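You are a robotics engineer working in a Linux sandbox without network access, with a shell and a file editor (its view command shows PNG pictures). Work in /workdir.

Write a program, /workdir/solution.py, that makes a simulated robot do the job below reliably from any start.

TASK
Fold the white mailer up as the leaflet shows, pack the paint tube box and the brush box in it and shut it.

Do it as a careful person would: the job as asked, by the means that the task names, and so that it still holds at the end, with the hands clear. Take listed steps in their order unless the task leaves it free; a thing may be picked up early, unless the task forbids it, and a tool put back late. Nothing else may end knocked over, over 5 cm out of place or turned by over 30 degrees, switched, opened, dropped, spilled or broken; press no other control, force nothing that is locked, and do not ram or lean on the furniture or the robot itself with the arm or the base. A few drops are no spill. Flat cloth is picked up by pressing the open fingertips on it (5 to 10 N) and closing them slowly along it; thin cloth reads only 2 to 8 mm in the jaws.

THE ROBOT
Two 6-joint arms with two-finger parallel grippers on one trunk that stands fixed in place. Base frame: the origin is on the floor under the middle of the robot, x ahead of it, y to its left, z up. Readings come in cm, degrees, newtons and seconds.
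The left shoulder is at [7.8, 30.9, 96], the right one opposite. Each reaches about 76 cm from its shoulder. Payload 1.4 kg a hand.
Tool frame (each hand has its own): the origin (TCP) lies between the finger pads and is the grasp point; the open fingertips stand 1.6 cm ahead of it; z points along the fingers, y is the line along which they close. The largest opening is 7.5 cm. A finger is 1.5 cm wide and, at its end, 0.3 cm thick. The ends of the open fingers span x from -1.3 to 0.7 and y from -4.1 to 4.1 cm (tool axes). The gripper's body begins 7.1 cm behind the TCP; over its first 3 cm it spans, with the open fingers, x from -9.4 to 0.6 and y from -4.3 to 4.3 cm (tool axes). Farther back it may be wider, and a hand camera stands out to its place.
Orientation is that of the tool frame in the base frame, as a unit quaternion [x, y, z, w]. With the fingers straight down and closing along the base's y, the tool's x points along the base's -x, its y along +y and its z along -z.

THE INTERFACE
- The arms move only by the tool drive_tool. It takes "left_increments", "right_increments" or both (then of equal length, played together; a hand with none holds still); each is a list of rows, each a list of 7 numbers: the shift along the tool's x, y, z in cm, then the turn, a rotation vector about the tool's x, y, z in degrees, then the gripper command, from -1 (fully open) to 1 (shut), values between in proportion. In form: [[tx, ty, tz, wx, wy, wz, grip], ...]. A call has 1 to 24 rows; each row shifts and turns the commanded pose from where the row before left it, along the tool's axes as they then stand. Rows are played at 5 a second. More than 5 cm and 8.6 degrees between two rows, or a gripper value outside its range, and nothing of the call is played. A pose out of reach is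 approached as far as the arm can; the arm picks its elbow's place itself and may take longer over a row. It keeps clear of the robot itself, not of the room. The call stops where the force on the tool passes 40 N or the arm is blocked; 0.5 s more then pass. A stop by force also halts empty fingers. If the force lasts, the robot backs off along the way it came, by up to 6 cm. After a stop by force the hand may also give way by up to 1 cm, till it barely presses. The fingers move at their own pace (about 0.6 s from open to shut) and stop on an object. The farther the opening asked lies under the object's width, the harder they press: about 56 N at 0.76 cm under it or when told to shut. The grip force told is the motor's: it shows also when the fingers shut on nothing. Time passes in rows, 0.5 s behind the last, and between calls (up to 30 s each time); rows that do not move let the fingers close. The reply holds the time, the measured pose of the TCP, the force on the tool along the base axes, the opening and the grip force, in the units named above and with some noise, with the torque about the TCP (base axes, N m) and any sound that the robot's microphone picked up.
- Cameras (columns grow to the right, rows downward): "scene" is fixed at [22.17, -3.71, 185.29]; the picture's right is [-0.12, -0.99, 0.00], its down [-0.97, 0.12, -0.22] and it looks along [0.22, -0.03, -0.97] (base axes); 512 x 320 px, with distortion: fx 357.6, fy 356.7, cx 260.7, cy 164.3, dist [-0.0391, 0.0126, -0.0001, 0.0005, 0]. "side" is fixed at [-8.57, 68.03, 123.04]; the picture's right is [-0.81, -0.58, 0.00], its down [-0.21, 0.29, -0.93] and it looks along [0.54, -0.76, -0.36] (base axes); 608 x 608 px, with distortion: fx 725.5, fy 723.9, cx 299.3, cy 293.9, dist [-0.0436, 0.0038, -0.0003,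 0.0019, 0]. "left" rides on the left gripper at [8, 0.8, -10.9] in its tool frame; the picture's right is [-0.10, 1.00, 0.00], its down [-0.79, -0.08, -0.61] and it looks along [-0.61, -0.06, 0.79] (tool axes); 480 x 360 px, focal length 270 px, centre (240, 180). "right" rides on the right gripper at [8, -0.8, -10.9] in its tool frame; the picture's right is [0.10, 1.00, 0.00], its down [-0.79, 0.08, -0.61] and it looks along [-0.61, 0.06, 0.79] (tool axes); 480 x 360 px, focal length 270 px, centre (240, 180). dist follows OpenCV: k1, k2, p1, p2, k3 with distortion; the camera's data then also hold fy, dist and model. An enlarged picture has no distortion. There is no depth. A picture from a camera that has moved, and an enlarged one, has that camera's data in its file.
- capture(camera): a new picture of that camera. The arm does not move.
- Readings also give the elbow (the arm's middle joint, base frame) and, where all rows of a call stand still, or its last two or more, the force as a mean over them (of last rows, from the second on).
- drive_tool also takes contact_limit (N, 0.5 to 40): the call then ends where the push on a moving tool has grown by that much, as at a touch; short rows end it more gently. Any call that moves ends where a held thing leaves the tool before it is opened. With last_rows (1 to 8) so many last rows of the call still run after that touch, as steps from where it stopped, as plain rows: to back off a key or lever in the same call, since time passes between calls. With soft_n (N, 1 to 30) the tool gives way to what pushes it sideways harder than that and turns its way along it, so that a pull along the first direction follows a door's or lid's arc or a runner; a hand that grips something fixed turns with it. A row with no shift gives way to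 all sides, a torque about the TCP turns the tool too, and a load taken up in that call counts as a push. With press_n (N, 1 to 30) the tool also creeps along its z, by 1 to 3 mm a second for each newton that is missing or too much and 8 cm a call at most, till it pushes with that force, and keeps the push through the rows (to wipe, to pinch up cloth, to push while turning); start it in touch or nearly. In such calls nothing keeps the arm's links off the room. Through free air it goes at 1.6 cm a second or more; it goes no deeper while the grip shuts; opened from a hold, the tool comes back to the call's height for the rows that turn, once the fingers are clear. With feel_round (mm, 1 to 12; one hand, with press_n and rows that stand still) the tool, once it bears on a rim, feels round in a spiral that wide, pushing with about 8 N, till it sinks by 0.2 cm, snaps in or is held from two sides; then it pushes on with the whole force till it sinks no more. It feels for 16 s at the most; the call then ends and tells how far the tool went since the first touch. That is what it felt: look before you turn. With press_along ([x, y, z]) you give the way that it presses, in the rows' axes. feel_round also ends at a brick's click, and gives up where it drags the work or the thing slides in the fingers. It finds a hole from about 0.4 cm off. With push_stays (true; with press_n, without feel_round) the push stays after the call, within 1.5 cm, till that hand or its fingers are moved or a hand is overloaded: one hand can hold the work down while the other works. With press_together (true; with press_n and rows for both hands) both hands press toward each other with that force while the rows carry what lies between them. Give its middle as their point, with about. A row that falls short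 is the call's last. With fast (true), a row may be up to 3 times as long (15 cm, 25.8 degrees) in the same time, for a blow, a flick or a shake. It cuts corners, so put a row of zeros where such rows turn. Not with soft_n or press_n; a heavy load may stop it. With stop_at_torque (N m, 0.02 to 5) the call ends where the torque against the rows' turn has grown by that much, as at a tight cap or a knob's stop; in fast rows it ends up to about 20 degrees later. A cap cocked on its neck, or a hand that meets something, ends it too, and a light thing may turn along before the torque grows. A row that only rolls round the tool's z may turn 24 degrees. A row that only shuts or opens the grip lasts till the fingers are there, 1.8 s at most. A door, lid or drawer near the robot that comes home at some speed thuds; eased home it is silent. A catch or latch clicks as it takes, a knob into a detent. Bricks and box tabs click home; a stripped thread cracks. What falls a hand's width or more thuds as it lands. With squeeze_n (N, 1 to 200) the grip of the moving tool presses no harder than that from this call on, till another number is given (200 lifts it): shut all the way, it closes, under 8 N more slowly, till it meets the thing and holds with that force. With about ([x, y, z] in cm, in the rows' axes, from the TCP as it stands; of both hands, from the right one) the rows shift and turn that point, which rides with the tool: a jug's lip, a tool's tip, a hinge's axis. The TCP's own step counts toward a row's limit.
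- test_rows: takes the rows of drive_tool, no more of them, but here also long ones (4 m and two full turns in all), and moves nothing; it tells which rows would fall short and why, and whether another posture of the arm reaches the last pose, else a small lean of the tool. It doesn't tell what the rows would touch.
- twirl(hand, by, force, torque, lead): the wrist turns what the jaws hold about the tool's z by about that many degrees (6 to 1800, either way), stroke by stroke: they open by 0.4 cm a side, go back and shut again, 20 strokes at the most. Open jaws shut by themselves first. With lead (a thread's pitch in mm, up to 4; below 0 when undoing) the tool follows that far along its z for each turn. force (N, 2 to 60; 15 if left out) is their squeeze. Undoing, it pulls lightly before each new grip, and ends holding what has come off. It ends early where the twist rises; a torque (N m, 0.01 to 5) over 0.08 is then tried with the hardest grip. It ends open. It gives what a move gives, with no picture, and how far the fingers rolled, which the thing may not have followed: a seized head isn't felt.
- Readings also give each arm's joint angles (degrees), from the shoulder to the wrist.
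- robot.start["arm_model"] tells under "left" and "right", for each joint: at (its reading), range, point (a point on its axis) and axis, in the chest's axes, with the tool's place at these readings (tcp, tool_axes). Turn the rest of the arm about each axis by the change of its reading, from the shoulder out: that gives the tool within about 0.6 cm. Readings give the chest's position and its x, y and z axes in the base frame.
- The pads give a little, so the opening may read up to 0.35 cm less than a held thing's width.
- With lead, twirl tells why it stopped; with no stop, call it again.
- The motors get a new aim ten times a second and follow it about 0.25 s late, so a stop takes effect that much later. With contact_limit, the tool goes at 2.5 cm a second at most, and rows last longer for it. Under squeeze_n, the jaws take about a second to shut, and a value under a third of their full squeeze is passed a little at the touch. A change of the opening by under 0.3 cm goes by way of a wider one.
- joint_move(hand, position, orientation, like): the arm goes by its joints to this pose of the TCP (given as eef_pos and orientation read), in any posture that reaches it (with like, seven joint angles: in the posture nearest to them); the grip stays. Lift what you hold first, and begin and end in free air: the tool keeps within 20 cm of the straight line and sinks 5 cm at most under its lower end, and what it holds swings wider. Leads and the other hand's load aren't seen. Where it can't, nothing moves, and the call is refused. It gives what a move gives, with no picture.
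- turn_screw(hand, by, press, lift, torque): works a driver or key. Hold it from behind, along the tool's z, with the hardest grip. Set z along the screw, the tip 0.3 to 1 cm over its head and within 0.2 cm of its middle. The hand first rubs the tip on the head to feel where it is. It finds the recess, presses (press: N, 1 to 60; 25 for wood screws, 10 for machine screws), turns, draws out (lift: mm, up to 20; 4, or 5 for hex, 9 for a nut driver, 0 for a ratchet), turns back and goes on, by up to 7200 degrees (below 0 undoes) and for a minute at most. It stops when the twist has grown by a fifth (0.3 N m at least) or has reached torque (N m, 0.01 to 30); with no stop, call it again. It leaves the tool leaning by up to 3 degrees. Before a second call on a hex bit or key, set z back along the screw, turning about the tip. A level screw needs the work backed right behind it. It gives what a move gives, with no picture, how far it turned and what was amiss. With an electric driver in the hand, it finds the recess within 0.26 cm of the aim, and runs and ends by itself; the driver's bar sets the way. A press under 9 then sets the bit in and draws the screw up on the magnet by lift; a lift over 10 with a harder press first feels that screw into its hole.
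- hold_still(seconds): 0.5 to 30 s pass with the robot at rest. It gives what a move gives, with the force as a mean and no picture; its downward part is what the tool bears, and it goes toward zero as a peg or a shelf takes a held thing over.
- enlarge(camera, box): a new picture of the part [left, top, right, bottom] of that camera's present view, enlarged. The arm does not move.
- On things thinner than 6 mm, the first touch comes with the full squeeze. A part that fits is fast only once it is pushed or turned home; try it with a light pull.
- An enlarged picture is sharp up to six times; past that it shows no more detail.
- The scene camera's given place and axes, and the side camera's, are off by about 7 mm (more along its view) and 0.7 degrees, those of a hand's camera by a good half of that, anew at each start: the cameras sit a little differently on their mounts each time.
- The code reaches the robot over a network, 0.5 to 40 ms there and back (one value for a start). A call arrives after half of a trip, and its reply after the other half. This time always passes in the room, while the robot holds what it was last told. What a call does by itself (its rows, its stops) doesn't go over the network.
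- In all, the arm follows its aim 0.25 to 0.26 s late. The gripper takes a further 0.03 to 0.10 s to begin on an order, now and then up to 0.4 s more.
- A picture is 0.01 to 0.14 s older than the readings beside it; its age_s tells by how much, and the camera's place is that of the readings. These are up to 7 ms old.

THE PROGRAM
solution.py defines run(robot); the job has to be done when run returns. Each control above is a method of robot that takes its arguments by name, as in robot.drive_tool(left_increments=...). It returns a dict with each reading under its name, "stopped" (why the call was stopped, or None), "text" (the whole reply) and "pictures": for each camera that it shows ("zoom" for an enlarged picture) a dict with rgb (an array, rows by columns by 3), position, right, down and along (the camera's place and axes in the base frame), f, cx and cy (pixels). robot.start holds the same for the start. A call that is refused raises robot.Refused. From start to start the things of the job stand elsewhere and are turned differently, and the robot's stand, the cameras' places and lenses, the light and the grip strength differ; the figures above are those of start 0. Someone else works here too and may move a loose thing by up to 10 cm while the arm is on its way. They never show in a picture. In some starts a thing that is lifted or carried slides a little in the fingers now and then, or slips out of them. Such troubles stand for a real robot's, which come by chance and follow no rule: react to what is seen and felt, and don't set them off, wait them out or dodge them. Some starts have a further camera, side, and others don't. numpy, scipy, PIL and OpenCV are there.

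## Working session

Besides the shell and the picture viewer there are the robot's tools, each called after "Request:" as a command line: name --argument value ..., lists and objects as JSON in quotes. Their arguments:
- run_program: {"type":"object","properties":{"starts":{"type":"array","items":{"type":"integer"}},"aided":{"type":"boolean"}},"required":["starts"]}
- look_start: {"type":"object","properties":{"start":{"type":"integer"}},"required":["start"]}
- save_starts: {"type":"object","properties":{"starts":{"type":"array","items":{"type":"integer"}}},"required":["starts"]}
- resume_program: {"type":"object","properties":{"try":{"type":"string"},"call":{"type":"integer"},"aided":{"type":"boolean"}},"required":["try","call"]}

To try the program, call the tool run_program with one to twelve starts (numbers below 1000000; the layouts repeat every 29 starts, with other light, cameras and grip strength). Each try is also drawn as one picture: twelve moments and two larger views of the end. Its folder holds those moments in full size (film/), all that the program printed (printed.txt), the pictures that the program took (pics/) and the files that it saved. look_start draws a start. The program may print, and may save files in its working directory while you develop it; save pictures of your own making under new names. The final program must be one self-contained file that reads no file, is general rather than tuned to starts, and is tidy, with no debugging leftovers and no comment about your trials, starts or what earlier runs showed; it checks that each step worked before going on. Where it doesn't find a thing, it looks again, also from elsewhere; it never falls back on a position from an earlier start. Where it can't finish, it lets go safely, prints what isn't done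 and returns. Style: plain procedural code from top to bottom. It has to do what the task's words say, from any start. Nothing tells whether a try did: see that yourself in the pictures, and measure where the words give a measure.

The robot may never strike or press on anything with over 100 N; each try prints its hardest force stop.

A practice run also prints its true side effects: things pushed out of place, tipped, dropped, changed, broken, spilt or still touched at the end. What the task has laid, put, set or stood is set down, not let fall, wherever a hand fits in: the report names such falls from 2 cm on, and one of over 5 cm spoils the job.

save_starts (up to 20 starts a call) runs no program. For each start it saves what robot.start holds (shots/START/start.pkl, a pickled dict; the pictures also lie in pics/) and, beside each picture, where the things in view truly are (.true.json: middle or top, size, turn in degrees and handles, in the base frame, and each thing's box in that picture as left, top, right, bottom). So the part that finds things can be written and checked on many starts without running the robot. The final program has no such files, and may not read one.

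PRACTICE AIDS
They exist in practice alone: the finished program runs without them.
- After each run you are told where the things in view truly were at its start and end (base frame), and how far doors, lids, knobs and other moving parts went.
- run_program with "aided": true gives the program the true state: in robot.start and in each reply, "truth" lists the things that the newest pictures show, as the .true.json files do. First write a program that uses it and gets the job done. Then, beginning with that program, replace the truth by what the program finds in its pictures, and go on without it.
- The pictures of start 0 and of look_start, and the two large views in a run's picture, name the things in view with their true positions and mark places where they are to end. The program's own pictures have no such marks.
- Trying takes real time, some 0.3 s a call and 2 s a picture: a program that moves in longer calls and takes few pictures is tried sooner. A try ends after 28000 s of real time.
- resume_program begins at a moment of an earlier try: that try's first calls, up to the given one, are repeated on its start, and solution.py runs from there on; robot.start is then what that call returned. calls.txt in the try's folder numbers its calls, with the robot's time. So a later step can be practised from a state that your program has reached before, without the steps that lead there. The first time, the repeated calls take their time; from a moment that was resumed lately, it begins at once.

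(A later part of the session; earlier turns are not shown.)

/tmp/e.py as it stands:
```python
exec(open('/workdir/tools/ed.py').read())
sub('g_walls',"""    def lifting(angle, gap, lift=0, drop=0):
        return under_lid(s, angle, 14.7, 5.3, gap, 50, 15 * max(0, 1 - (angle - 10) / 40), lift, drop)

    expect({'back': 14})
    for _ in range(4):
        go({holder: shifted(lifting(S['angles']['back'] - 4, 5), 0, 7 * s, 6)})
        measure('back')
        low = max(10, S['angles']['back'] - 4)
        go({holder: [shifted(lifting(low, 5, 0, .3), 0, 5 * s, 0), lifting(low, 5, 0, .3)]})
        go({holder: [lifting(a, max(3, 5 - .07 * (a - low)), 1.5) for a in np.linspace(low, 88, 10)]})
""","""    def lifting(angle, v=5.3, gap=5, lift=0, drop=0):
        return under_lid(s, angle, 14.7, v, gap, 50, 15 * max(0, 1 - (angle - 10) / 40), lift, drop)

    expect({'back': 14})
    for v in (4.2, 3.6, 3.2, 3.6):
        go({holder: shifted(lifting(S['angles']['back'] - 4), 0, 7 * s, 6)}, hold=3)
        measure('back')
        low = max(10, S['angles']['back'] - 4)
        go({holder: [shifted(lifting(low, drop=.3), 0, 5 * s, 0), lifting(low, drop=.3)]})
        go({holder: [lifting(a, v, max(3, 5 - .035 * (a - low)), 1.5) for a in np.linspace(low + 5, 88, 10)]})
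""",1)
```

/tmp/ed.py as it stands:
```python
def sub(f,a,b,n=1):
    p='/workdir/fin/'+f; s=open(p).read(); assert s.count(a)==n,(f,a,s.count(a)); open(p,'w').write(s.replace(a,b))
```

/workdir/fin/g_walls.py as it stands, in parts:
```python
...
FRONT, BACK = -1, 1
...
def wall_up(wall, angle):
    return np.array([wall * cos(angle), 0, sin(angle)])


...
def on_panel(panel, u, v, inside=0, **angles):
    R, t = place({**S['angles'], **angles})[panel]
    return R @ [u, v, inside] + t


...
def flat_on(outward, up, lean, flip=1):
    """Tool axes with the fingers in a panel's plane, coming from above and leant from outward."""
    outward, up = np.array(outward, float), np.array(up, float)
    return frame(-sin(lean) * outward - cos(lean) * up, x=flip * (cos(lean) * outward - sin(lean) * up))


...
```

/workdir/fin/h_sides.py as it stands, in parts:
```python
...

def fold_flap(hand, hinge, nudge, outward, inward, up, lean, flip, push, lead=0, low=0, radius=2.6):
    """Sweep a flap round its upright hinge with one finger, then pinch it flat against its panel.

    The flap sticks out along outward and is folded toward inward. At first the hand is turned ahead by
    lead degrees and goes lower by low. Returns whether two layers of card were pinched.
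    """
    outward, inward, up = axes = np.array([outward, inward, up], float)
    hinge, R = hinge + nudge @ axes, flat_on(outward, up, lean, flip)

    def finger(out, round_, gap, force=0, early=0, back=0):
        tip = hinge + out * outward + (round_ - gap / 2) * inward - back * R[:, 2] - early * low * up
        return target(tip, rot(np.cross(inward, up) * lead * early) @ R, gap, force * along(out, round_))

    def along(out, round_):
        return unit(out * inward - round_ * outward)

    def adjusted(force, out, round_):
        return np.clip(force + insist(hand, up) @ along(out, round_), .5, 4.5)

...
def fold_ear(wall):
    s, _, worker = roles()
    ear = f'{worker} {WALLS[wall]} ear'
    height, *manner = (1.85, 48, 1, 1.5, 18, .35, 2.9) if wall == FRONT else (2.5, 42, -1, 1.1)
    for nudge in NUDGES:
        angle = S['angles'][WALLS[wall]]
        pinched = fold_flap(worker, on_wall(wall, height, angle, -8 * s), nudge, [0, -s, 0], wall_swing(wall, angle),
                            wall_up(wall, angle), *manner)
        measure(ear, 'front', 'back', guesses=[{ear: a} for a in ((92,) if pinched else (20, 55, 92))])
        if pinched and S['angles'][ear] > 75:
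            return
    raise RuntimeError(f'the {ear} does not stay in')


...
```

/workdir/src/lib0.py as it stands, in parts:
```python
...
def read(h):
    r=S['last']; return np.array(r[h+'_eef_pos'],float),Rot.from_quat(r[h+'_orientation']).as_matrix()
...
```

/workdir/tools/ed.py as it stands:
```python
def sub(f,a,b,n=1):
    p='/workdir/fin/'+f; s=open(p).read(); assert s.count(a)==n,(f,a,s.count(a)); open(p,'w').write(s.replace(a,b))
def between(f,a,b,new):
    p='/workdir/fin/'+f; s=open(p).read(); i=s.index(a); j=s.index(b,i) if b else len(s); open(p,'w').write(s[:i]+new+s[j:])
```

```bash
cd /workdir; cat fin/i_lid.py
```

```text
# ---------------------------------------------------------------- wings, tuck flap and lid

def at_lid_top(hand, gap, force=ZERO):
    s = SIDE[hand]
    return target(on_panel('lid', 16.3, s), flat_on([0, s, 0], panel_axes('lid')[0], 32), gap, force)


def on_rim(out=0, up=0, newtons=0, gap=1.1):
    """The left hand on top of the left side wall."""
    return at_side(1, 7.85 + out - (gap - 1.1) / 2, 5.2 + up, 35, gap, -newtons * UP, ahead=20, u=-1)


def fold_wings():
    """One hand holds the lid by its top while the other folds a wing in."""
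    expect({'lid': 3})
    for worker, holder in ((RIGHT, LEFT), (LEFT, RIGHT)):
        s, wing = SIDE[worker], worker + ' wing'
        for _ in range(3):
            go({holder: [shifted(at_lid_top(holder, 5), 0, -8 * s, 8), backed_off(at_lid_top(holder, 5), 7)],
                worker: target([5, 17 * s, 14], flat_on([0, s, 0], UP, 62), SHUT, ZERO)}, turn=8)
            measure('lid', 'back')
            go({holder: at_lid_top(holder, 5)})
            go({holder: [at_lid_top(holder, 2), shut(at_lid_top(holder, .3))]}, rows=3, hold=1)
            if jaws(holder) > .1:
                break
            go({holder: backed_off(at_lid_top(holder, SHUT), 7)})
        else:
            raise RuntimeError('the lid cannot be held')
        go({holder: shut(at_lid_top(holder, .3, [0, 1.5 * s, -11]))}, rows=2)
        for nudge in NUDGES:
            measure('lid', 'back', wing)
            up, _, inward = panel_axes('lid')
            pinched = fold_flap(worker, on_panel('lid', 13.6, 7.27 * s), nudge, [0, s, 0], inward, up, 65, 1, 2.1)
            measure(wing, 'lid', guesses=[{wing: a} for a in ((98,) if pinched else (20, 55))])
            if pinched and S['angles'][wing] > 80:
                break
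        else:
            raise RuntimeError(f'the {wing} does not stay in')
        go({holder: shut(at_lid_top(holder, .3))}, rows=2)
        if worker == LEFT:
            set_box(max(40.5, S['home'][0] - 7.5), 7, -7)
            go({worker: on_rim(9, 9), holder: shut(at_lid_top(holder, .3))}, step=1)
        go({holder: [at_lid_top(holder, 4), backed_off(at_lid_top(holder, 4), 8)]}, rows=3)


def at_tuck(lid, tuck, gap=SHUT, newtons=0):
    up = panel_axes('tuck', lid=lid, tuck=tuck)[0]
    return target(on_panel('tuck', 20, -2, lid=lid, tuck=tuck), flat_on([0, -1, 0], up, 42), gap, -newtons * UP)


def fold_tuck():
    """With the tray held down by its rim, the right hand bends the tuck flap over."""
    go({LEFT: on_rim(3, 3), RIGHT: backed_off(at_tuck(3, 0, 5), 5)}, turn=8)
    measure('lid', 'back', 'left wing', 'right wing')
    for _ in range(3):
        lid, tuck = S['angles']['lid'], S['angles'].get('tuck', 0)
        go({LEFT: [on_rim(1.5, .4), on_rim(0, .4), on_rim(0, 0, 9)], RIGHT: at_tuck(lid, tuck, 5)}, rows=3)
        go({RIGHT: [at_tuck(lid, tuck, 2), at_tuck(lid, tuck)]}, rows=3, hold=1)
        go({RIGHT: [at_tuck(a, b, SHUT, newtons) for a, b, newtons in
                    ((-6, 25, 1), (-15, 50, 3), (-24, 75, 4), (-32, 100, 5), (-33, 112, 5.5))]}, rows=2, hold=2)
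        bent = jaws(RIGHT) > .1
        go({RIGHT: [at_tuck(-10, 80, SHUT, 2), at_tuck(28, 52), at_tuck(11, 54)]}, rows=3)
        loose = at_tuck(11, 54, 3)
        go({RIGHT: [loose, backed_off(loose, 6), shifted(backed_off(loose, 6), 0, -3, 3)]}, rows=3)
        expect({'back': 90, 'lid': 5, 'tuck': 55})
        if bent:
            measure('lid')
            return
        measure('lid', 'tuck', guesses=[{'tuck': a} for a in (2, 28, 55)])
    raise RuntimeError('the tuck flap does not stay bent')


def astride(point, slope, gap, force=ZERO):
    """The right hand with its front finger at a point and the other one gap farther back, up a slope."""
    R = flat_on([0, -1, 0], wall_swing(BACK, slope), 54)
    return target(point + gap / 2 * wall_up(BACK, slope) - .6 * R[:, 0], R, gap, force)


def fork(lid, tuck, below=2, down=0, ahead=0, loose=0):
    """The open right hand over the fold between lid and tuck flap, a finger on each, which keeps the flap bent."""
    front = on_panel('tuck', 20.6, 3, -HALF - loose, lid=lid, tuck=tuck)
    span = on_panel('lid', 17.8 - below, 3, -HALF - loose, lid=lid) - front
    up, _, inward = panel_axes('lid', lid=lid)
    return astride(front, max(-42, atan(span[2], span[0])), np.linalg.norm(span), ahead * inward - down * up)


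def forked():
    """The angles of lid and tuck flap that the right hand's fingers tell."""
    def slope(d):
        return atan(-d[0], d[2]) + np.degrees(HALF / np.hypot(d[0], d[2]))

    tip, R = pose_in_box(now(RIGHT))
    middle, half = tip + .6 * R[:, 0], R[:, 1] * np.sign(R[0, 1] + R[2, 1] / 2) * jaws(RIGHT) / 2
    lean = slope(middle + half - on_panel('lid', 9.3, 0))
    lid = lean + 90 - S['angles']['back']
    return lid, (slope(middle - half - on_panel('lid', 17.8, 0, lid=lid)) - lean) % 360


def on_lid(lid, slope, gap, ahead=0, down=0):
    """The right hand's rear finger on top of the lid."""
    return astride(on_panel('lid', 15.8, 2.5, -HALF, lid=lid) - gap * wall_up(BACK, slope), slope, gap,
                   [ahead, 0, -down])


def backstop(off=0, newtons=0):
    """The left hand behind the back wall, which keeps the tray from sliding."""
    R = rot(-6 * UP) @ flat_on([0, 1, 0], wall_up(BACK, 86), 40, -1)
    return target(on_panel('back', 9.3, 4.6) + [.55 + off, 0, -.9], R, SHUT, [-newtons, 0, 0])


def lower_lid(aim, ahead, down, end):
    """Lower the lid in the fork to an angle, with the tuck flap bent enough to pass inside the front wall."""
    for k in range(9):
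        lid, tuck = forked()
        if aim >= end and tuck > 100:
            break
        ahead = np.clip(ahead + .1 * np.clip(aim - lid - 2, -12, 10), -2, 4)
        down = np.clip(down + .06 * np.clip(113 - tuck, -15, 12), 3, 8)
        aim = lid + (13 if tuck > 100 or k == 0 else 3)
        aim = end if aim > end - 6 else aim
        go({RIGHT: fork(aim, 104 if k or tuck > 103 else 98, 2, down, ahead)}, rows=3)
    return aim, ahead, down


def fork_upright_lid():
    """With the tray held by its rim, take lid and tuck flap in the fork and lower them part of the way.
    Then move the left hand behind the tray."""
    lid, tuck = S['angles']['lid'], S['angles']['tuck']
    loose = fork(lid + 3, tuck, 1.2, loose=.8)
    go({RIGHT: [shifted(loose, -.5, -3, 3.5), loose]}, turn=8)
    touching = fork(lid + 6, tuck, 1.3, .5)
    expect({'back': 91})
    aim = max(25, lid + 6)
    go({RIGHT: [touching, fork(aim - 6, max(tuck, 70), 1.7, 2.2), fork(aim, 85, 2, 3.7)]}, rows=3)
    push = lower_lid(aim, .8, 4.4, 39)
    go({LEFT: on_rim(.2, .2, 0, 2)}, rows=3)
    go({LEFT: [on_rim(1.8, 1.6, 0, 2), shifted(backstop(2), -1.5, 10, 3), shifted(backstop(2), 0, 5, 1)]}, turn=8)
    expect(zip(('lid', 'tuck'), forked()))
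    measure()
    go({LEFT: [backstop(1.5), backstop(.1)]}, rows=2)
    return push


def fork_sprung_lid():
    """Take a lid that has sprung open in the fork again."""
    lid, tuck = S['angles']['lid'], S['angles']['tuck']
    go({LEFT: on_rim(9, 7)}, turn=8)
    if lid < 30:
        go({LEFT: [on_rim(3, 3), on_rim(1.5, .4), on_rim(0, .4), on_rim(0, 0, 9)]}, rows=3)
        return fork_upright_lid()
    loose = fork(lid, tuck, loose=.8)
    go({LEFT: [shifted(backstop(2), -1.5, 10, 3), shifted(backstop(2), 0, 5, 1), backstop(1.5), backstop(.3)],
        RIGHT: [shifted(loose, -.5, -3, 3.5), loose]}, turn=8)
    go({LEFT: backstop(.1), RIGHT: [fork(lid, tuck, 2, 1), fork(lid - 3, max(tuck, 72), 2, 2.5, -1),
                                    fork(lid - 3, max(tuck, 88), 2, 4, -1.5)]}, rows=3)
    return lid - 3, -.7, 4.4


def square_front():
    """With the lid held down, press the front wall against the tuck flap for a while."""
    expect({'lid': 91, 'tuck': 89})
    measure()
    go({LEFT: backstop(.1), RIGHT: [on_lid(91, 0, 6.2, 0, 7), on_lid(91, 18, 6.2, 0, 7)]}, rows=3)
    go({LEFT: [backstop(), backstop(0, 2), backstop(0, 4.5)],
        RIGHT: [on_lid(91, 20, 4.6, 1, 7), on_lid(91, 22, 3.5, 3, 7), on_lid(91, 24, 2.8, 5, 7)]}, rows=3, hold=2)
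    wait(12)
    go({LEFT: [backstop(.1), backstop(1.5)], RIGHT: [on_lid(91, 14, 5.6, 0, 4), on_lid(91, 0, 5.6, 0, 2)]}, rows=3)


def shut_lid():
    """Tuck the lid in and press it home, then see with the hands clear that it stays shut."""
    for attempt in range(4):
        if S['angles']['lid'] < 76:
            lower_lid(*(fork_sprung_lid() if attempt else fork_upright_lid()), 73)
            go({RIGHT: [on_lid(73, 25, 3.3, 2, 4.5), on_lid(76, 4, 3.8, 1, 5), on_lid(80, 0, 5.6, 0, 5)]}, rows=3)
        else:
            go({LEFT: [on_rim(9, 7), shifted(backstop(2), -1.5, 10, 3), backstop(1.5), backstop(.1)],
                RIGHT: on_lid(60, 0, 5.6)}, turn=8)
        go({RIGHT: on_lid(91, 0, 5.6, 0, 8)}, rows=4, hold=2)
        too_high = now(RIGHT)[0][2] - S[RIGHT]['aim'][0][2]
        if too_high < .9:
            square_front()
        top = on_lid(91, 0, 5.6)
        go({LEFT: [backstop(1.5), shifted(backstop(1.5), 0, 6, 2.5), shifted(backstop(), -4, 10, 7)],
            RIGHT: [shifted(top, 0, 0, 1.5), shifted(top, 0, -1, 6), shifted(top, 0, -8, 9)]}, rows=3)
        go({hand: target([0, 17 * s, 12.5], pointing(-90 * s, 40, 90 * s), OPEN, ZERO) for hand, s in SIDE.items()},
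           turn=8)
        wait(20)
        measure('lid', 'tuck', 'front', guesses=[{'lid': lid, 'tuck': tuck} for lid, tuck in
                                                 ((91, 89), (75, 89), (55, 89), (55, 45), (38, 72), (18, 65))])
        if S['angles']['lid'] > 82 and too_high < .45:
            return
    raise RuntimeError('the lid does not stay shut')


# ---------------------------------------------------------------- the job

STEPS = (('find the mailer', calibrate),
         ('move the two boxes aside', clear_table),
         ('take up the mailer', raise_back_off_table),
         ('raise the lid', take_lid),
         ('fold the back wall', crease_back),
         ('raise the front wall', take_front),
         ('fold the front wall', crease_front),
         ('fold the first two ears', fold_ears),
         ('roll the first side wall', fold_side),
         ('change hands', change_hands),
         ('fold the other two ears', fold_ears),
         ('roll the other side wall', fold_side),
         ('pack the two boxes', pack_items),
         ('fold the wings', fold_wings),
         ('fold the tuck flap', fold_tuck),
         ('shut the lid', shut_lid))


def let_go():
    """Set a carried item down, ease off, open the jaws and draw the hands back."""
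    if S['carrier']:
        hand = S['carrier']
        go({hand: over_item(hand, S['spots'][hand], 0, 24, SHUT, 7.5)})
        set_aside(hand, 24)
    go({hand: (*now(hand), jaws(hand) + 1.5, ZERO) for hand in HANDS}, rows=4, squeeze_n=200)
    for hand in HANDS:
        tip, R = now(hand)
        ways = [(tip + length * unit(UP - R[:, 2]), R) for length in (12, 9, 6, 3)]
        go({hand: max(ways, key=lambda goal: min(room(hand, goal), 1))})


def run(robot):
    S.clear()
    S.update(robot=robot, last=robot.start, angles={}, items={}, tints={}, holder=None, carrier=None, upset=False)
    S['scene error'] = np.zeros(6)
    for hand in HANDS:
        S[hand] = {'errors': np.zeros(12), 'mount': ZERO, 'gap': OPEN}
        resync(hand)
    S['overview'] = as_view('scene', robot.start['pictures']['scene'])
    for k, (_, step) in enumerate(STEPS):
        try:
            step()
        except (RuntimeError, ValueError, robot.Refused) as trouble:
            print(f'Stopped: {trouble}. Not done:', ', '.join(name for name, _ in STEPS[k:]))
            let_go()
            return
    print('The mailer is folded, packed and shut.')
```

```bash
cd /workdir; sed -i "s/sub('g_walls'/sub('g_walls.py'/" /tmp/e.py; python3 /tmp/e.py; sed -n 226,233p runs/069_start33/trace.txt | cut -c1-250; echo; sed -n 152,159p runs/069_start47/trace.txt | cut -c1-250;  sed -n 174,190p runs/069_start47/trace.txt | cut -c1-250; python3 tools/ff.py runs/069* | cut -c1-200 | head -90
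```

```text
253 fold_wings:6 l [ 5.3  4.7 18. ] e[-0.  -0.1  0. ] F[-2  1  0] g5.06 r [  4.8 -16.8  13.7] e[-0.2  0.2 -0.3] F[-2  1  0] g0.04 | back=85 Lbe=89 Lin=96 Ltop=83 Rbe=89 Rin=98 Rout=89 Rtop=81 @38.3 0.4 y-3 t0
# 256 fold_wings:8 sc 280/0 moved [-0. -0.] e [-0.1 -0.1] 0.1 lid -0(0) back 85(85) | back=85 Lbe=89 Lin=96 Ltop=83 Rbe=89 Rin=98 Rout=89 Rtop=81 @38.3 0.4 y-3 t0
257 fold_wings:9 l [ 5.3  0.9 12. ] e[-0.1 -0.1  0. ] F[-2  1  0] g5.06 r [  4.8 -16.8  13.7] e[-0.2  0.2 -0.3] F[-1  0  0] g0.04 | back=85 front=86 Lbe=89 Lfe=89 Lin=96 Lout=89 Ltop=83 Rtop=81 @38.3 0.4 y-3 t0
258 fold_wings:10 l [ 5.5  1.  12. ] e[ 0.1 -0.   0. ] F[1 0 2] g0.24 r [  4.9 -16.8  13.7] e[-0.2  0.2 -0.3] F[-2  1  0] g0.04 | back=85 front=86 Lbe=89 Lin=96 Lout=89 Ltop=83 Rbe=89 Rtop=81 @38.1 0.4 y-3 t0
259 fold_wings:16 l [ 5.4  1.  11.8] e[ 0.   0.  -0.2] F[-1  2 11] g0.24 r [  4.9 -16.8  13.7] e[-0.2  0.2 -0.3] F[-1  1  0] g0.04 | back=85 front=86 Lbe=89 Lin=96 Lout=89 Ltop=83 Rbe=89 Rtop=81 @38.1 0.4 y-3 t0
# 262 fold_wings:18 sc 251/0 moved [-0.1  0. ] e [-0.  -0.1] 0.2 lid -1(0) back 85(85) Rwing 1(1) | back=85 front=86 Lbe=89 Lin=96 Lout=89 Ltop=83 Rbe=89 Rtop=81 @38.1 0.4 y-3 t0
263 fold_flap:19 l [ 5.5  1.  11.8] e[-0.  -0.  -0.2] F[-1 -1 10] g0.24 r [ 6.8 -9.5  8.7] e[-0.4  0.4 -0.4] F[-1  1  0] g0.04 | back=85 Lbe=89 Ltop=83 Rbe=89 Rfe=89 Rin=98 Rout=89 Rtop=81 @38.1 0.4 y-3 t0
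264 fold_flap:20 l [ 5.2  1.  11.8] e[-0.3 -0.  -0.2] F[-1  1 11] g0.24 r [ 4.  -9.   9.2] e[ 0.8 -0.2 -0.3] F[ 3 -4 -1] g0.04 | back=85 Lbe=89 Ltop=83 Rbe=89 Rfe=89 Rin=98 Rout=89 Rtop=81 Rwing=17 @37.7 0.6 y-6 t0

173 fold_flap:29 l [-4.1  5.7  1.7] e[ 0.2  0.3 -0.3] F[2 0 0] g0.46 r [ 1.2 -8.9  1.5] e[-0.3 -0.8 -0.4] F[-1  0 11] g0.89 | back=85 front=84 Lfe=172 Ltop=12 Rbe=89 Rfe=89 Rin=97 Rout=90 Rtop=83 @41.5 -9.9 y-11 t2
174 fold_flap:32 l [-4.4 14.6  5.1] e[ 0.2 -0.1 -0.2] F[ 0 -1 -1] g4.43 r [ 1.2 -8.9  1.5] e[-0.3 -0.8 -0.4] F[-1 -2 10] g0.89 | back=85 front=84 Lfe=93 Ltop=12 Rbe=89 Rfe=89 Rin=97 Rout=90 Rtop=83 @41.5 -9.9 y-11 t2
# 177 fold_ear:8 sc 131/1 moved [ 0.3 -0.5] e [0.1 0.2] -0.2 Lfe 92(93) front 85(84) back 84(85) | back=85 front=84 Lfe=93 Ltop=12 Rbe=89 Rfe=89 Rin=97 Rout=90 Rtop=83 @41.5 -9.9 y-11 t2
178 fold_ears:9 l [ 2.1 18.  10. ] e[0.1 0.  0. ] F[-3  0  0] g4.43 r [ 0.9 -8.4  1.5] e[-0.3 -0.8 -0.4] F[ 0 -1 10] g0.89 | back=85 front=84 Ltop=12 Rbe=89 Rfe=89 Rin=97 Rout=90 Rtop=83 @41.5 -9.9 y-11 t2
179 fold_flap:19 l [ 6.8 10.6  2.4] e[ 0.1  0.  -0. ] F[-1  0  1] g0.01 r [ 0.9 -8.4  1.5] e[-0.2 -0.8 -0.4] F[ 0 -1 10] g0.89 | back=85 Ltop=12 Rbe=89 Rfe=89 Rin=97 Rout=90 Rtop=83 @41.5 -9.9 y-11 t2
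180 fold_flap:20 l [3.9 9.9 3.3] e[1.2 0.3 0.4] F[3 2 0] g0.01 r [ 0.9 -8.5  1.5] e[-0.3 -0.8 -0.4] F[-1 -1 12] g0.89 | Lfe=93 Lin=6 Lout=3 Ltop=18 Rbe=89 Rfe=89 Rin=97 Rout=90 Rtop=83 @41.0 -9.9 y-8 t1
181 insist:11 l [3.3 9.8 3.1] e[0.6 0.3 0.3] F[3 2 0] g0.01 r [ 0.9 -8.5  1.5] e[-0.2 -0.9 -0.4] F[-2 -2 12] g0.90 | Lbe=3 Lfe=93 Lin=6 Lout=4 Ltop=18 Rbe=89 Rfe=89 Rin=97 Rout=90 Rtop=83 @40.8 -10.0 y-7 t1
182 insist:11 l [3.2 9.8 3.1] e[0.5 0.2 0.2] F[3 3 1] g0.01 r [ 0.9 -8.5  1.5] e[-0.3 -0.9 -0.4] F[-1 -2 12] g0.89 | Lbe=4 Lfe=93 Lin=6 Lout=4 Ltop=19 Rbe=89 Rfe=89 Rin=97 Rout=90 Rtop=83 @40.8 -10.0 y-7 t1
198 fold_flap:20 l [ 4.2 10.2  3. ] e[1.8 0.6 0.6] F[4 3 0] g0.03 r [ 1.  -8.8  1.4] e[-0.4 -0.4 -0.4] F[-1 -1 14] g0.92 | Lbe=8 Lfe=92 Lin=4 Ltop=15 Rbe=89 Rfe=89 Rin=97 Rout=90 Rtop=84 @40.4 -9.4 y-4 t2
199 insist:11 l [3.5 9.9 2.8] e[1.1 0.3 0.4] F[4 4 2] g0.03 r [ 1.  -8.8  1.4] e[-0.4 -0.5 -0.4] F[-3 -1 14] g0.94 | Lbe=8 Lfe=92 Lin=6 Ltop=18 Rbe=89 Rfe=89 Rin=97 Rout=90 Rtop=84 @40.2 -9.5 y-3 t1
200 insist:11 l [3.1 9.9 2.7] e[0.7 0.3 0.3] F[5 3 1] g0.03 r [ 1.  -8.9  1.4] e[-0.4 -0.5 -0.4] F[-3 -2 14] g0.95 | Lbe=8 Lfe=92 Lin=6 Ltop=19 Rbe=89 Rfe=89 Rin=97 Rout=90 Rtop=84 @40.1 -9.5 y-3 t1
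201 fold_flap:24 l [4.5 9.1 2.6] e[-0.  -0.2  0.2] F[0 1 0] g4.36 r [ 0.9 -9.   1.4] e[-0.4 -0.6 -0.4] F[-2 -1 11] g0.93 | Lbe=54 Lfe=92 Ltop=12 Rbe=89 Rfe=89 Rin=96 Rout=90 Rtop=84 @40.5 -9.6 y-5 t2
202 fold_flap:27 l [4.3 8.2 2.6] e[ 0.2 -0.2  0.2] F[2 2 0] g4.26 r [ 0.9 -9.   1.4] e[-0.4 -0.6 -0.4] F[-1 -2 10] g0.93 | Lbe=76 Lfe=92 Ltop=11 Rbe=89 Rfe=89 Rin=96 Rout=90 Rtop=84 @40.5 -9.6 y-6 t2
203 fold_flap:27 l [4.1 6.9 2.8] e[ 0.2 -0.3  0.3] F[-1  2 -1] g3.98 r [ 0.9 -9.1  1.4] e[-0.4 -0.7 -0.5] F[ 0 -1  9] g0.91 | Lbe=106 Lfe=92 Lout=-3 Ltop=9 Rbe=89 Rfe=89 Rin=96 Rout=90 Rtop=84 @40.8 -9.7 y-8 t2
204 fold_flap:29 l [4.4 5.7 2.5] e[0.3 0.3 0. ] F[0 2 1] g0.43 r [ 1.  -9.2  1.4] e[-0.4 -0.8 -0.5] F[ 0 -2 11] g0.91 | back=91 Lbe=172 Lfe=92 Lout=-4 Ltop=8 Rbe=89 Rfe=89 Rin=96 Rout=90 Rtop=84 @40.8 -9.8 y-8 t2
205 fold_flap:32 l [ 4.  14.4  6.1] e[ 0.1  0.1 -0. ] F[ 1 -1 -1] g4.41 r [ 1.  -9.1  1.4] e[-0.4 -0.7 -0.5] F[-1 -1  9] g0.91 | back=91 front=84 Ltop=8 Rbe=89 Rfe=89 Rin=96 Rout=90 Rtop=84 @40.9 -9.8 y-8 t2
# 208 fold_ear:8 sc 114/1 moved [ 0.2 -0.5] e [0.2 0.4] 0.2 Lbe 92(?) front 88(84) back 90(91) | back=91 front=84 Ltop=8 Rbe=89 Rfe=89 Rin=96 Rout=90 Rtop=84 @40.9 -9.8 y-8 t2
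# == fold_ears at call 208, t=330
209 fold_side:8 l [ 0.3 20.5  0.7] e[0.1 0.  0. ] F[-2  0  2] g0.00 r [ 0.4 -9.1  3.6] e[-0.5 -0.4 -0.4] F[ 1  0 -1] g0.90 | back=91 front=84 Ltop=8 Rbe=89 Rfe=89 Rin=96 Rout=90 Rtop=84 @40.1 -10.0 y-8 t5
210 fold_side:9 l [ 0.1 16.6  0.6] e[-0.1  0.  -0.1] F[-1  0  0] g0.00 r [ 0.4 -9.1  3.6] e[-0.5 -0.4 -0.4] F[0 1 0] g0.90 | back=91 front=84 Ltop=8 Rbe=89 Rfe=89 Rin=96 Rout=90 Rtop=84 @40.1 -10.0 y-8 t5
211 fold_side:10 l [ 0.1 16.6  0.6] e[-0.1  0.  -0.1] F[ 0  0 -1] g0.00 r [ 0.6 -9.1  1.5] e[-0.3 -0.5 -0.3] F[-1 -1  4] g0.90 | back=91 front=84 Ltop=10 Rbe=89 Rfe=89 Rin=96 Rout=90 Rtop=84 @40.6 -10.3 y-9 t3
212 fold_side:13 l [ 0.1 16.6  0.6] e[-0.1  0.  -0.1] F[0 0 0] g0.00 r [ 0.4 -9.   1.4] e[-0.5 -0.3 -0.5] F[ 0 -1  9] g0.90 | back=91 front=84 Ltop=10 Rbe=89 Rfe=89 Rin=96 Rout=90 Rtop=84 @40.7 -10.3 y-9 t3
# 215 fold_side:15 sc 126/0 moved [-0.3 -0.7] e [0.2 0.2] -0.3 front 87(84) back 90(91) | back=91 front=84 Ltop=10 Rbe=89 Rfe=89 Rin=96 Rout=90 Rtop=84 @40.7 -10.3 y-9 t3
216 fold_side:16 l [-0.2 17.3  0.6] e[-0.1 -0.  -0.1] F[ 1  0 -1] g0.00 r [ 0.4 -8.3  1.3] e[-0.4 -0.1 -0.5] F[3 0 9] g0.90 | back=91 front=84 Ltop=10 Rbe=89 Rfe=89 Rin=96 Rout=90 Rtop=84 @40.4 -10.2 y-9 t4
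217 roll_side:3 l [0.6 9.3 8.5] e[0.4 0.5 0.1] F[0 1 0] g0.00 r [ 0.4 -8.3  1.3] e[-0.4 -0.1 -0.5] F[ 1  0 11] g0.90 | Lbe=94 Lfe=92 Lin=5 Lout=72 Ltop=19 Rbe=89 Rfe=89 Rin=96 Rout=90 Rtop=84 @40.3 -10.2 y-9 t4
fe 30 Rfe g0.52 (-.3  .1)51/94 (.3 .1 .3)72/85 (-.1  .2)86/84 (-.3 -.1 .2)114/84 (-.1 .3 -.1)172/88 (-.1 -.1 -.1)94/85
be 30 Rbe g0.44 (-.2 .2 -.1)51/82 (.1  .2)68/82 (0 .1 -.2)84/82 (.1  0)111/82 (.2 .6 -.2)172/87 (.2 .1 .1)94/86
fe 30 Lfe g0.47 (-.1 0 -.1)50/0 (.5 .1 .2)66/85 i(-.2 0 -.1)60/85 (-.2 .1 -.2)78/85 (-.2 .3 -.2)108/85 (.5 .2 -.1)172/85 (.1  .2)94/85
be 30 Lbe g0.47 (-.3 .3 -.1)40/0 i(.2 .1 -.2)53/0 (  .1)63/0 (-.1 .1 -.3)81/0 (.1 .1 -.2)112/85 (.2 .5 -.3)172/84 (.2 .1 -.5)93/84
wing 30 Rwing g0.47 (-.5 .2 .0)38/0 i(-.2 0 .0)47/0 (.7 -.2 .0)70/0 i(.2 -.1 0)66/0 (-.1 .1 -.1)79/0 (-.3 .4 -.1)106/0 i(-.3 .1 0)111/0 ( .4 -.2)172/0 (.2  .0)93/0
wing 30 Lwing g0.48 (-.7 .4 -.1)30/0 i(-.2 .2 0)43/0 (.5  -.1)67/0 i(.2  .0)64/0 (0 .1 .0)82/0 (-.3 .3 .1)110/0 i(-.3 .1 .1)114/0 (.1 .6 -.2)172/0 (.1 .3 .1)94/0
fe 32 Lfe g0.45 (-.1 0 0)58/93 (.5 .1 .2)74/84 i(-.2 0 -.1)69/84 (-.2 -.1 -.1)88/84 (-.3  -.2)110/84 (-.1 .4 -.2)172/88 (-.1 .1 -.2)93/85
be 32 Lbe g0.47 (0 .1 -.1)59/82 ( .2 .1)67/82 (.3 -.1 -.3)88/82 (.1 -.1 -.1)112/82 ( .6 -.2)172/86 (-.2 0 .0)93/85
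fe 32 Rfe g0.54 (-.4 0 .0)51/0 (.5 .1 .2)67/85 i(-.1 0 .1)63/85 (-.3 .1 0)83/85 ( .2 .1)114/85 (.4 .1 .2)172/84 (0 .1 .1)93/84
be 32 Rbe g0.47 (-.6 .3 .1)36/0 i(.2 0 .1)57/0 (.1 -.1 .2)69/0 (.1 -.2 -.1)95/0 (.2 -.3 0)123/84 (.2 .5 .1)172/84 (0  -.1)93/84
wing 32 Rwing g0.49 (-.3 .2 -.2)52/0 (.4 .1 -.1)71/0 i(.1  -.1)70/0 (0  0)89/0 (-.3 .2 .0)114/0 (0 .4 -.2)172/0 (.1 0 -.1)94/0
wing 32 Lwing g0.47 (-.3 .2 .0)46/0 (.3 .2 -.1)62/0 (.1 .2 0)82/0 (-.2 .3 0)108/0 (.2 .5 -.4)172/0 (.3 .2 .1)95/0
fe 33 Lfe g0.51 (-.2  0)53/93 (.5 .1 .2)73/84 i(0 -.1 .0)72/84 (-.2  -.1)89/84 (-.3 .1 -.1)114/82 (0 .3 -.1)172/89 (0  -.1)92/85
be 33 Lbe g0.48 (0 .1 -.1)60/81 (-.1 .1 0)71/81 (0 .1 -.1)85/81 (.1 .1 -.1)109/81 (-.1 .7 -.2)172/86 (0 0 .3)101/85
fe 33 Rfe g0.43 (.3 .1 .2)59/85 (.8 .5 .4)68/85 i(0  .1)67/85 (.1 .1 .1)87/85 ( .2 .1)111/85 (.5 .5 .1)172/86 (.5 .2 .5)93/86
be 33 Rbe g0.48 ( .2 -.2)52/0 (.1 .1 0)65/0 (.1 .1 -.4)85/0 (.1 .2 -.1)110/84 (.3 .4 -.2)172/85 ( .2 -.4)94/85
wing 33 Rwing g0.00 (-.8 .2 -.3)17/0 i(-.5 .1 -.3)21/0 (-.6 -.2 -.1)24/0 i(-.5 -.1 -.1)26/0 (-1.1 .2 -.1)20/0 i(-1 .2 -.1)22/0 (-1.4 .7 -.1)25/0 i(-1.3 .6 -.1)25/-2 (-.2  -.2)14/0 ( -.2 -.2)14/0
wing 33 Rwing g0.56 (-.1 -.1 -.2)61/0 (.7 -.4 -.4)81/0 i(.3 -.2 -.4)77/0 (.1 -.1 -.4)90/0 (0 -.2 -.3)115/2 (-.1 .2 -.4)172/0 (.1 -.5 -.1)94/0
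wing 33 Lwing g0.46 (-.8 .3 .2)25/0 i(-.2  .3)42/0 (.6 0 .3)66/0 i(.3 0 .2)63/0 (  .2)81/0 (-.2 .3 .2)108/0 (.1 .5 -.2)172/0 (.1 -.1 .1)94/0
fe 35 Rfe g0.50 (-1.2 .4 -.6)29/96 i(-.7 .2 -.6)36/95 (1.2 -.6 .9)88/79 i(0 0 .4)76/78 (-.1 0 .2)89/80 (-.2 .1 .1)113/82 (0 .4 -.1)172/89 (0 .1 0)93/85
be 35 Rbe g0.43 (-.2 .3 -.1)54/83 (0 .2 .1)66/83 (.2 .2 -.2)83/83 ( .2 -.1)107/83 (.1 .8 -.2)172/88 (.2  -.2)94/86
fe 35 Lfe g0.51 (-.1  -.2)53/85 (0 .1 -.1)62/85 (-.2 .1 -.2)84/85 (.1 0 .1)116/85 (.4 .1 .0)172/86 (0  .0)93/86
be 35 Lbe g0.47 (-.1 .1 -.2)52/0 (.1 .2 .0)63/0 (.1 0 -.3)86/0 (.1 -.1 -.1)114/85 (.2 .5 -.2)172/85 (.1 .1 -.2)93/85
wing 35 Rwing g0.49 (-.2 .4 -.1)42/0 i(.1 .2 -.2)50/0 (.8 .1 -.1)68/0 i(  0)62/0 (-.1 .2 .1)78/0 (-.3 .3 .1)110/0 (.3 .5 -.3)172/0 (.1 .2 .1)94/0
wing 35 Lwing g0.49 (-.4 .3 -.2)40/0 i(-.1 0 -.1)52/0 (.8 -.1 -.1)71/0 i(.1 0 -.1)64/0 (0 .1 -.1)81/0 (-.3 .2 0)111/0 i(-.2 .1 -.1)112/0 (.2 .4 -.4)172/0 ( .1 0)94/0
fe 37 Rfe g0.47 (-.6 -.1 -.1)54/93 i(-.2 .1 -.1)58/94 (.6 -.1 .2)77/83 i(-.2 0 0)70/83 (-.4  -.2)87/85 i(-.1 .1 -.1)88/85 (-.4 -.1 -.1)114/83 (-.3 .4 -.2)172/90 (0 .2 .1)93/87
be 37 Rbe g0.44 (-.2 .3 -.1)46/84 i(.3 .1 -.1)56/84 (.2 .1 .1)68/84 (.1 0 -.2)85/84 ( 0 .0)112/84 (.2 .5 -.2)172/87 (-.1 .1 .2)93/86
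fe 37 Lfe g0.50 (-.2 -.1 -.1)57/0 (.7  .1)72/0 i(-.2 .1 -.2)61/87 (-.5 .3 -.3)80/87 i(-.4 .1 -.3)87/87 (-.1  -.1)118/87 (.5 .1 .1)172/88 (.1  -.2)94/88
be 37 Lbe g0.49 (0 .2 0)55/0 (-.1 .2 .1)66/0 (.1 .1 -.2)88/0 (  -.1)115/86 (.1 .5 -.1)172/86 (0 .1 -.4)94/86
wing 37 Rwing g0.44 (-.3 .3 -.1)37/0 i(.1  0)48/0 (.7 .1 0)62/0 i(.3  -.1)58/0 (.2  .1)79/0 (-.1 .1 .0)107/0 (.3 .6 -.3)172/0 (.4 .3 -.1)93/0
wing 37 Lwing g0.46 (-.3 .4 -.4)40/0 i(-.1 .2 -.2)46/0 (.8 0 -.1)69/0 i(.4 .1 -.1)66/0 (.2 .1 0)84/0 (-.2 .3 -.1)112/0 (.2 .6 -.3)172/-2 (.1 .2 .1)95/0
fe 38 Rfe g0.50 (-1.2 .2 -.8)31/96 i(-.6 .1 -.4)31/96 (1 -.7 .7)88/80 i(.2 -.2 .3)76/79 ( -.2 .1)91/82 (-.2 0 -.1)114/82 ( .2 -.3)172/88 (-.1 0 .0)92/84
be 38 Rbe g0.45 (-.2 .1 -.1)54/85 ( .1 -.1)69/84 (.2 -.1 -.2)91/84 (.2 -.1 -.2)116/84 (.2 .7 -.3)172/87 ( -.1 0)94/87
fe 38 Lfe g0.46 (-.3 .1 -.2)48/85 (.1 .3 -.1)61/85 (-.2 .4 -.2)76/85 i(-.1  -.1)84/85 (-.2  0)118/85 (.5 .3 0)172/86 (-.1 .2 -.1)93/86
be 38 Lbe g0.48 (-.1 .4 0)48/0 ( .3 0)63/0 (.2 .3 -.4)84/0 (.2 .3 -.1)111/86 (.2 .6 -.3)172/85 (.1 .2 -.1)94/85
wing 38 Rwing g0.51 (-.9 .3 -.1)21/0 i(-.2 .1 -.1)37/0 (.6 -.1 -.2)66/0 i(.3 -.1 -.1)62/0 (.1 -.1 -.1)86/0 (-.2 .2 -.1)118/0 (.4 .2 -.3)172/0 (.1 0 -.1)94/0
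wing 38 Lwing g0.44 (-.2 .4 .0)48/0 i(.1 .2 0)54/0 (.7  -.1)71/0 i(.3 .1 -.1)67/0 (.1 .2 .0)81/0 (-.2 .2 .0)108/0 (-.1 .8 -.1)172/0 (.1 .2 .0)93/0
fe 39 Lfe g0.51 (-.4 .2 -.1)44/94 i(-.2  -.1)52/94 (.7 -.1 .3)77/83 i(-.1 .2 .0)69/82 (-.2 .1 -.1)86/83 (-.4 .2 -.1)112/82 i(-.1 0 -.1)114/82 (-.1 .5 -.2)172/89 (-.1 .3 -.2)94/84
be 39 Lbe g0.44 (-.2 .2 -.2)55/85 (.1 .1 .0)68/85 (.1 .1 -.2)86/85 (.1 -.1 .0)112/85 (0 .6 -.2)172/88 ( .1 0)94/87
fe 39 Rfe g0.48 (0 .2 -.1)54/0 (.2 .3 -.2)65/85 (.1 .2 -.2)84/0 (-.3 .3 -.2)112/85 (.4 .3 -.2)172/87 (0 .2 -.1)94/87
be 39 Rbe g0.51 (-.3 .3 -.2)48/0 i(-.2 -.1 .1)61/0 (.2 .2 .0)71/0 (.3 0 -.2)92/0 (  -.2)116/87 (.1 .6 -.1)172/87 (.1 .3 -.2)93/87
wing 39 Rwing g0.44 (-.3 .3 -.1)48/0 i(.1 .1 -.1)57/0 (.8 .1 -.1)72/0 i(.3 .1 -.1)69/0 (-.1 .3 0)81/0 (-.4 .3 0)110/0 i(-.3 .2 0)112/0 ( .7 -.3)172/0 (.2 .4 -.1)93/0
wing 39 Lwing g0.46 (-.3 .3 -.2)49/0 i(0 .1 -.1)56/0 (.8 -.2 -.2)75/0 i(.3 -.1 -.2)73/0 ( .2 -.1)83/0 (-.2 .3 -.1)107/0 (.1 .6 -.4)172/0 ( .1 -.2)93/0
fe 40 Rfe g0.47 (-.7 .3 -.4)44/94 i(-.4 0 -.3)54/94 (.7 -.1 .3)82/80 i(.3 -.1 .2)78/80 (  .1)90/81 (-.2 0 .0)114/82 (-.2 .5 -.3)172/89 (-.1 -.1 0)93/84
be 40 Rbe g0.43 (-.3 .4 -.4)46/83 i(.1 .1 -.2)58/83 (.4 -.1 .1)76/83 (.3 0 -.3)92/83 (.3 -.1 -.1)118/83 (.3 .9 -.1)172/87 (.1 .2 .0)94/86
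fe 40 Lfe g0.43 (-.2  .1)53/0 (.4 .3 .2)63/0 i(-.1 0 .1)62/85 (-.3 .1 .1)80/0 (-.4 .2 .0)107/85 i(-.2 -.1 .0)113/85 (.2 .4 0)172/86 (-.2  .0)92/86
be 40 Lbe g0.45 (0 .2 0)47/0 ( .3 .1)58/0 (.1 .3 -.1)76/0 (.2 .2 -.1)107/0 (.3 .5 -.1)172/85 (.2 -.1 0)94/85
wing 40 Rwing g0.49 (-.6 .6 -.1)29/0 i(0 .3 -.1)46/0 (1.1 .1 -.1)70/0 i(.3  -.1)66/0 (.1 .3 -.1)80/0 (-.2 .5 0)110/0 i(-.2 .3 -.1)114/0 (.2 .6 -.3)172/0 (.2 .2 -.3)94/0
wing 40 Lwing g0.47 (-.1 .3 -.1)45/0 (.4 .2 .2)62/0 i(.1 .1 .2)60/0 (0 .1 .2)80/0 (-.2 .4 .2)106/0 i(-.2 .1 .1)113/0 (.4 .5 -.2)172/0 (.3 .2 .1)93/0
fe 43 Rfe g0.53 (-.3 .1 -.1)55/94 (.4 .1 .1)75/84 (.1 -.1 .1)93/83 (-.2 0 .1)116/80 (-.1 .3 -.2)172/87 (-.1 .2 .0)94/83
be 43 Rbe g0.44 (-.1 .3 -.2)58/81 ( .2 0)72/81 (.2 .1 -.2)92/81 (.2 .1 -.1)114/81 (.1 1 -.2)172/87 (.1 .2 -.1)94/84
fe 43 Lfe g0.45 (-.2 .1 0)47/0 (.2 .2 .1)60/82 (-.2 .3 -.1)74/82 (-.3 .3 -.1)109/82 i(0 0 0)116/82 (.5 .4 .1)172/83 (.2 .1 .2)93/83
be 43 Lbe g0.48 (-.3 .4 .0)42/0 i(-.2 .2 0)47/0 (-.1 .2 .2)62/0 (0 .2 .1)84/0 ( .1 .1)114/83 (.1 .6 .0)172/83 (.2 .2 -.5)94/83
wing 43 Rwing g0.49 (-.5 .4 -.2)46/0 i(-.2 .1 -.1)57/0 (.9 0 0)78/0 i(.3 -.1 .0)76/3 (0 .1 .0)90/3 (-.4 .2 .0)116/4 i(-.2 .1 .0)116/4 (-.2 .6 -.2)172/0 (.1 .1 -.2)93/0
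wing 43 Lwing g0.46 (-.2 .3 0)48/0 i(-.2 .2 .2)52/0 (.6 .1 .1)70/0 i(.1  .1)69/0 (0 .3 .1)80/0 (-.2 .3 .0)106/0 i(-.2 .2 .0)107/0 (-.1 .7 -.1)172/0 (0 .2 .0)94/0
fe 44 Rfe g0.46 (-.1 .1 -.1)52/93 (.6  .2)74/83 i(.1 0 .0)71/83 (-.2 0 -.1)88/84 (-.1 .1 -.1)110/82 (.1 .4 -.2)172/85 ( -.1 0)93/82
be 44 Rbe g0.45 (-.2 .2 -.2)54/83 (-.1 .2 .2)69/83 (.1 -.1 -.3)89/83 (.1 -.1 0)114/83 (.1 .7 -.2)172/87 (.2 -.1 .1)94/86
fe 44 Lfe g0.44 (.1 -.2 .1)56/0 (.7 .1 .2)68/0 i( 0 .0)62/84 (-.2 -.1 -.1)83/0 (-.3 .2 -.2)104/0 i(-.2 .1 -.2)107/84 (.4 .3 -.1)172/84 (.1  .1)93/84
be 44 Lbe g0.47 (-.4 .4 0)35/0 i(0 .1 0)46/0 (0 0 .4)59/0 (-.1 .1 .1)78/0 (-.2 .2 .0)110/85 (.2 .5 0)172/84 (.1  .1)94/84
wing 44 Rwing g0.51 (-.5 .3 -.2)39/0 i(0  -.1)53/0 (.8 0 -.1)71/0 i(.2 0 -.1)67/0 (0 .2 0)81/0 (-.3 .4 -.1)108/0 i(-.3 .2 0)112/0 (.1 .6 -.4)172/0 (.1 -.1 .1)93/0
wing 44 Lwing g0.49 (-.5 .5 0)33/0 i(-.1 .2 .0)44/0 (.5 .1 .1)61/0 i(.3 .1 .1)60/0 (.1 .1 .1)79/0 (-.1 .2 .1)109/0 (.3 .5 -.2)172/0 (-.1 .1 .2)93/0
fe 47 Rfe g0.50 (-1.3 .2 -.9)31/96 i(-.8 .2 -.7)31/96 (1 -.6 .6)89/81 i(.2 -.2 .2)80/78 (.1 0 .0)92/82 (-.1 .2 -.1)112/83 (.1 .5 -.3)172/87 (.1  0)93/82
be 47 Rbe g0.42 (-.2 .4 -.4)52/83 i(.1 .1 -.2)62/83 (.2  -.1)77/83 (.2 -.1 -.2)96/83 (.2 -.1 -.1)120/83 (.2 1 -.2)172/87 (.1 .2 -.1)94/86
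fe 47 Lfe g0.46 (.2 -.1 .1)58/0 (1 -.1 .3)72/0 i(0  -.1)62/83 (-.1 0 -.1)82/0 (-.3 .1 -.1)106/83 (.2 .3 -.3)172/84 (.2 -.1 -.2)93/84
be 47 Lbe g0.00 (-1.2 .3 .4)?/0 i(-.5 .2 .2)4/0 (-.4 0 .2)16/88 i(-.4 -.1 .5)19/88 (-1 .3 .3)13/88 i(-.8 .2 .5)15/89 (-1.4 .8 .2)9/89 i(-1.1 .7 .1)9/90 (-.4 .5 -.1)9/92 (.1 .1 -.3)8/92
be 47 Lbe g0.43 (-1.8 .6 .6)8/0 i(-.7 .3 .3)8/0 ( -.2 .2)54/0 (-.2 -.2 .2)76/0 (-.2 -.3 .3)106/0 (-.3 .3 .0)172/91 (-.1 .1 0)?/91
wing 47 Rwing g0.48 (-.5 .6 -.2)44/0 i(.1 0 -.2)64/0 (1.1 -.1 -.3)80/0 i(.2 -.1 -.1)77/0 (0 .2 -.1)88/0 (-.3 .5 -.1)113/0 i(-.2 .1 -.1)118/0 ( .5 -.4)172/0 (.2 .1 -.1)93/0
wing 47 Lwing g0.49 (-.7 .3 -.1)27/0 i(-.3 .1 -.1)40/0 (0 .1 -.1)56/0 (  0)82/0 (-.3 .2 .0)111/0 (.2 .3 -.2)172/0 (-.2 .1 .1)92/0
```

```bash
cd /workdir; export OMP_NUM_THREADS=1; cat > /tmp/e.py <<'E'
exec(open('/workdir/tools/ed.py').read())
sub('h_sides.py','''def fold_flap(hand, hinge, nudge, outward, inward, up, lean, flip, push, lead=0, low=0, radius=2.6):
    """Sweep a flap round its upright hinge with one finger, then pinch it flat against its panel.

    The flap sticks out along outward and is folded toward inward. At first the hand is turned ahead by
    lead degrees and goes lower by low. Returns whether two layers of card were pinched.
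    """
    outward, inward, up = axes = np.array([outward, inward, up], float)
    hinge, R = hinge + nudge @ axes, flat_on(outward, up, lean, flip)

    def finger(out, round_, gap, force=0, early=0, back=0):
        tip =''','''def fold_flap(hand, hinge, nudge, outward, inward, up, lean, push, radius, flip=1, lead=0, steep=0, low=0):
    """Sweep a flap round its upright hinge with one finger, then pinch it flat against its panel.

    The flap sticks out along outward and is folded toward inward. At first the hand is turned ahead by lead
    degrees, leans less by steep degrees and goes lower by low. Returns whether two layers of card were pinched.
    """
    outward, inward, up = axes = np.array([outward, inward, up], float)
    hinge = hinge + nudge @ axes

    def finger(out, round_, gap, force=0, early=0, back=0):
        R = flat_on(outward, up, lean - steep * early, flip)
        tip =''')
sub('h_sides.py','''    height, *manner = (1.85, 48, 1, 1.5, 18, .35, 2.9) if wall == FRONT else (2.5, 42, -1, 1.1)
''','''    if wall == FRONT:
        height, manner = 1.85, dict(lean=48, push=1.5, radius=2.9, lead=18, low=.35)
    else:
        height, manner = 2.5, dict(lean=42, push=1.2, radius=2.6, flip=-1, steep=9)
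''')
sub('h_sides.py',"wall_up(wall, angle), *manner)","wall_up(wall, angle), **manner)")
sub('i_lid.py',"""            pinched = fold_flap(worker, on_panel('lid', 13.6, 7.27 * s), nudge, [0, s, 0], inward, up, 65, 1, 2.1)
""","""            pinched = fold_flap(worker, on_panel('lid', 13.6, 7.27 * s), nudge, [0, s, 0], inward, up,
                                lean=65, push=2.4, radius=2.8)
""")
E
python3 /tmp/e.py; cat tools/dry2.py | head -60; python3 tools/dry2.py 49,8,-21 28,5,-18 49,4,1 46,-5,23 2>&1 | cut -c1-200 | tail -40
```

```text
# kinematic dry run of the fin code over blank poses: least room per stage
import sys,glob,numpy as np,pickle
from scipy.spatial.transform import Rotation as Rot
src=''.join(open(f).read() for f in sorted(glob.glob('/workdir/fin/[a-i]_*.py')))
def dry(x,y,yaw,lim=1.5):
    G={}; exec(src,G); S=G['S']; HANDS=G['HANDS']; G['STIFFNESS']=np.full(6,1e9); G['LAG_UP']=G['LAG_DOWN']=np.zeros(6); out={}; T=[0]
    class F:
        class Refused(Exception): pass
        P={h:[np.array([28,22.*s,98]),G['pointing'](0,0,180),7.5] for h,s in G['SIDE'].items()}
        def reply(s):
            r={'stopped':None,'text':'click','clock':0}
            for h,(p,R,g) in s.P.items(): r.update({h+'_eef_pos':p,h+'_orientation':Rot.from_matrix(R).as_quat(),h+'_finger_gap':max(g,.9)})
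            return r
        def drive_tool(s,**kw):
            f=sys._getframe(2); w='%s:%d'%(f.f_code.co_name,f.f_lineno-f.f_code.co_firstlineno)
            for h in HANDS:
                for r in kw.get(h+'_increments',[]):
                    r=np.array(r); p,R,g=s.P[h]; s.P[h]=[p+R@r[:3],R@G['rot'](r[3:6]),(1-r[6])*3.75]; p,R,g=s.P[h]
                    v=G['room'](h,(p+R@G['TIP'],R)); q,m=G['inverse'](h,p,R)
                    if v<lim and v<out.get(f.f_code.co_name,(99,))[0]: out[f.f_code.co_name]=(round(v,1),w,h[0],'joint' if abs(m/3-v)<1e-6 else 'trunk',q.round().astype(int).tolist() if abs(m/3-v)<1e-6 else G['links'](h,q)[0][2].round(1).tolist())
            return s.reply()
        def hold_still(s,**k): return s.reply()
    R=F(); S.update(robot=R,last=R.reply(),angles={},items={},tints={},holder=None,carrier=None,upset=False)
    for h in HANDS: S[h]={'errors':np.zeros(12),'mount':np.zeros(3),'gap':7.5}; G['resync'](h)
    G['set_box'](x,y,yaw); S['home']=S['box'][0]
    def measure(*free,guesses=({},),**k):
        S['angles'].update(guesses[0])
        if len(guesses)==6: S['angles'].update(guesses[[4,5,0,0][T[0]]]); S['angles']['lid']-=12*(T[0]==2); T[0]+=1
        for f in free: S['angles'].setdefault(f,0)
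        if S['holder']: G['retake']()
        return [None]*3
    G.update(measure=measure,capture=lambda c:None,seated=lambda v:v,in_tray=lambda *a:True,offset_in_hand=lambda *a:np.zeros(3),item_in=lambda v,h:S['items'].get(h,(S['spots'][h],0,True)),place_in_tray=lambda v,h:np.array([2.,1,1]),holds_item=lambda h:True)
    S['overview']=None
    for n,f in G['STEPS'][1:]: f()
    G['let_go']()
    print((x,y,yaw),'first holder',HANDS[S['side']>0][0],*['\n    '+' '.join(map(str,v)) for v in out.values()])
if __name__=='__main__':
    for a in sys.argv[1:]: dry(*map(float,a.split(',')))
(49.0, 8.0, -21.0) first holder r
(28.0, 5.0, -18.0) first holder l
(49.0, 4.0, 1.0) first holder l
(46.0, -5.0, 23.0) first holder l
```

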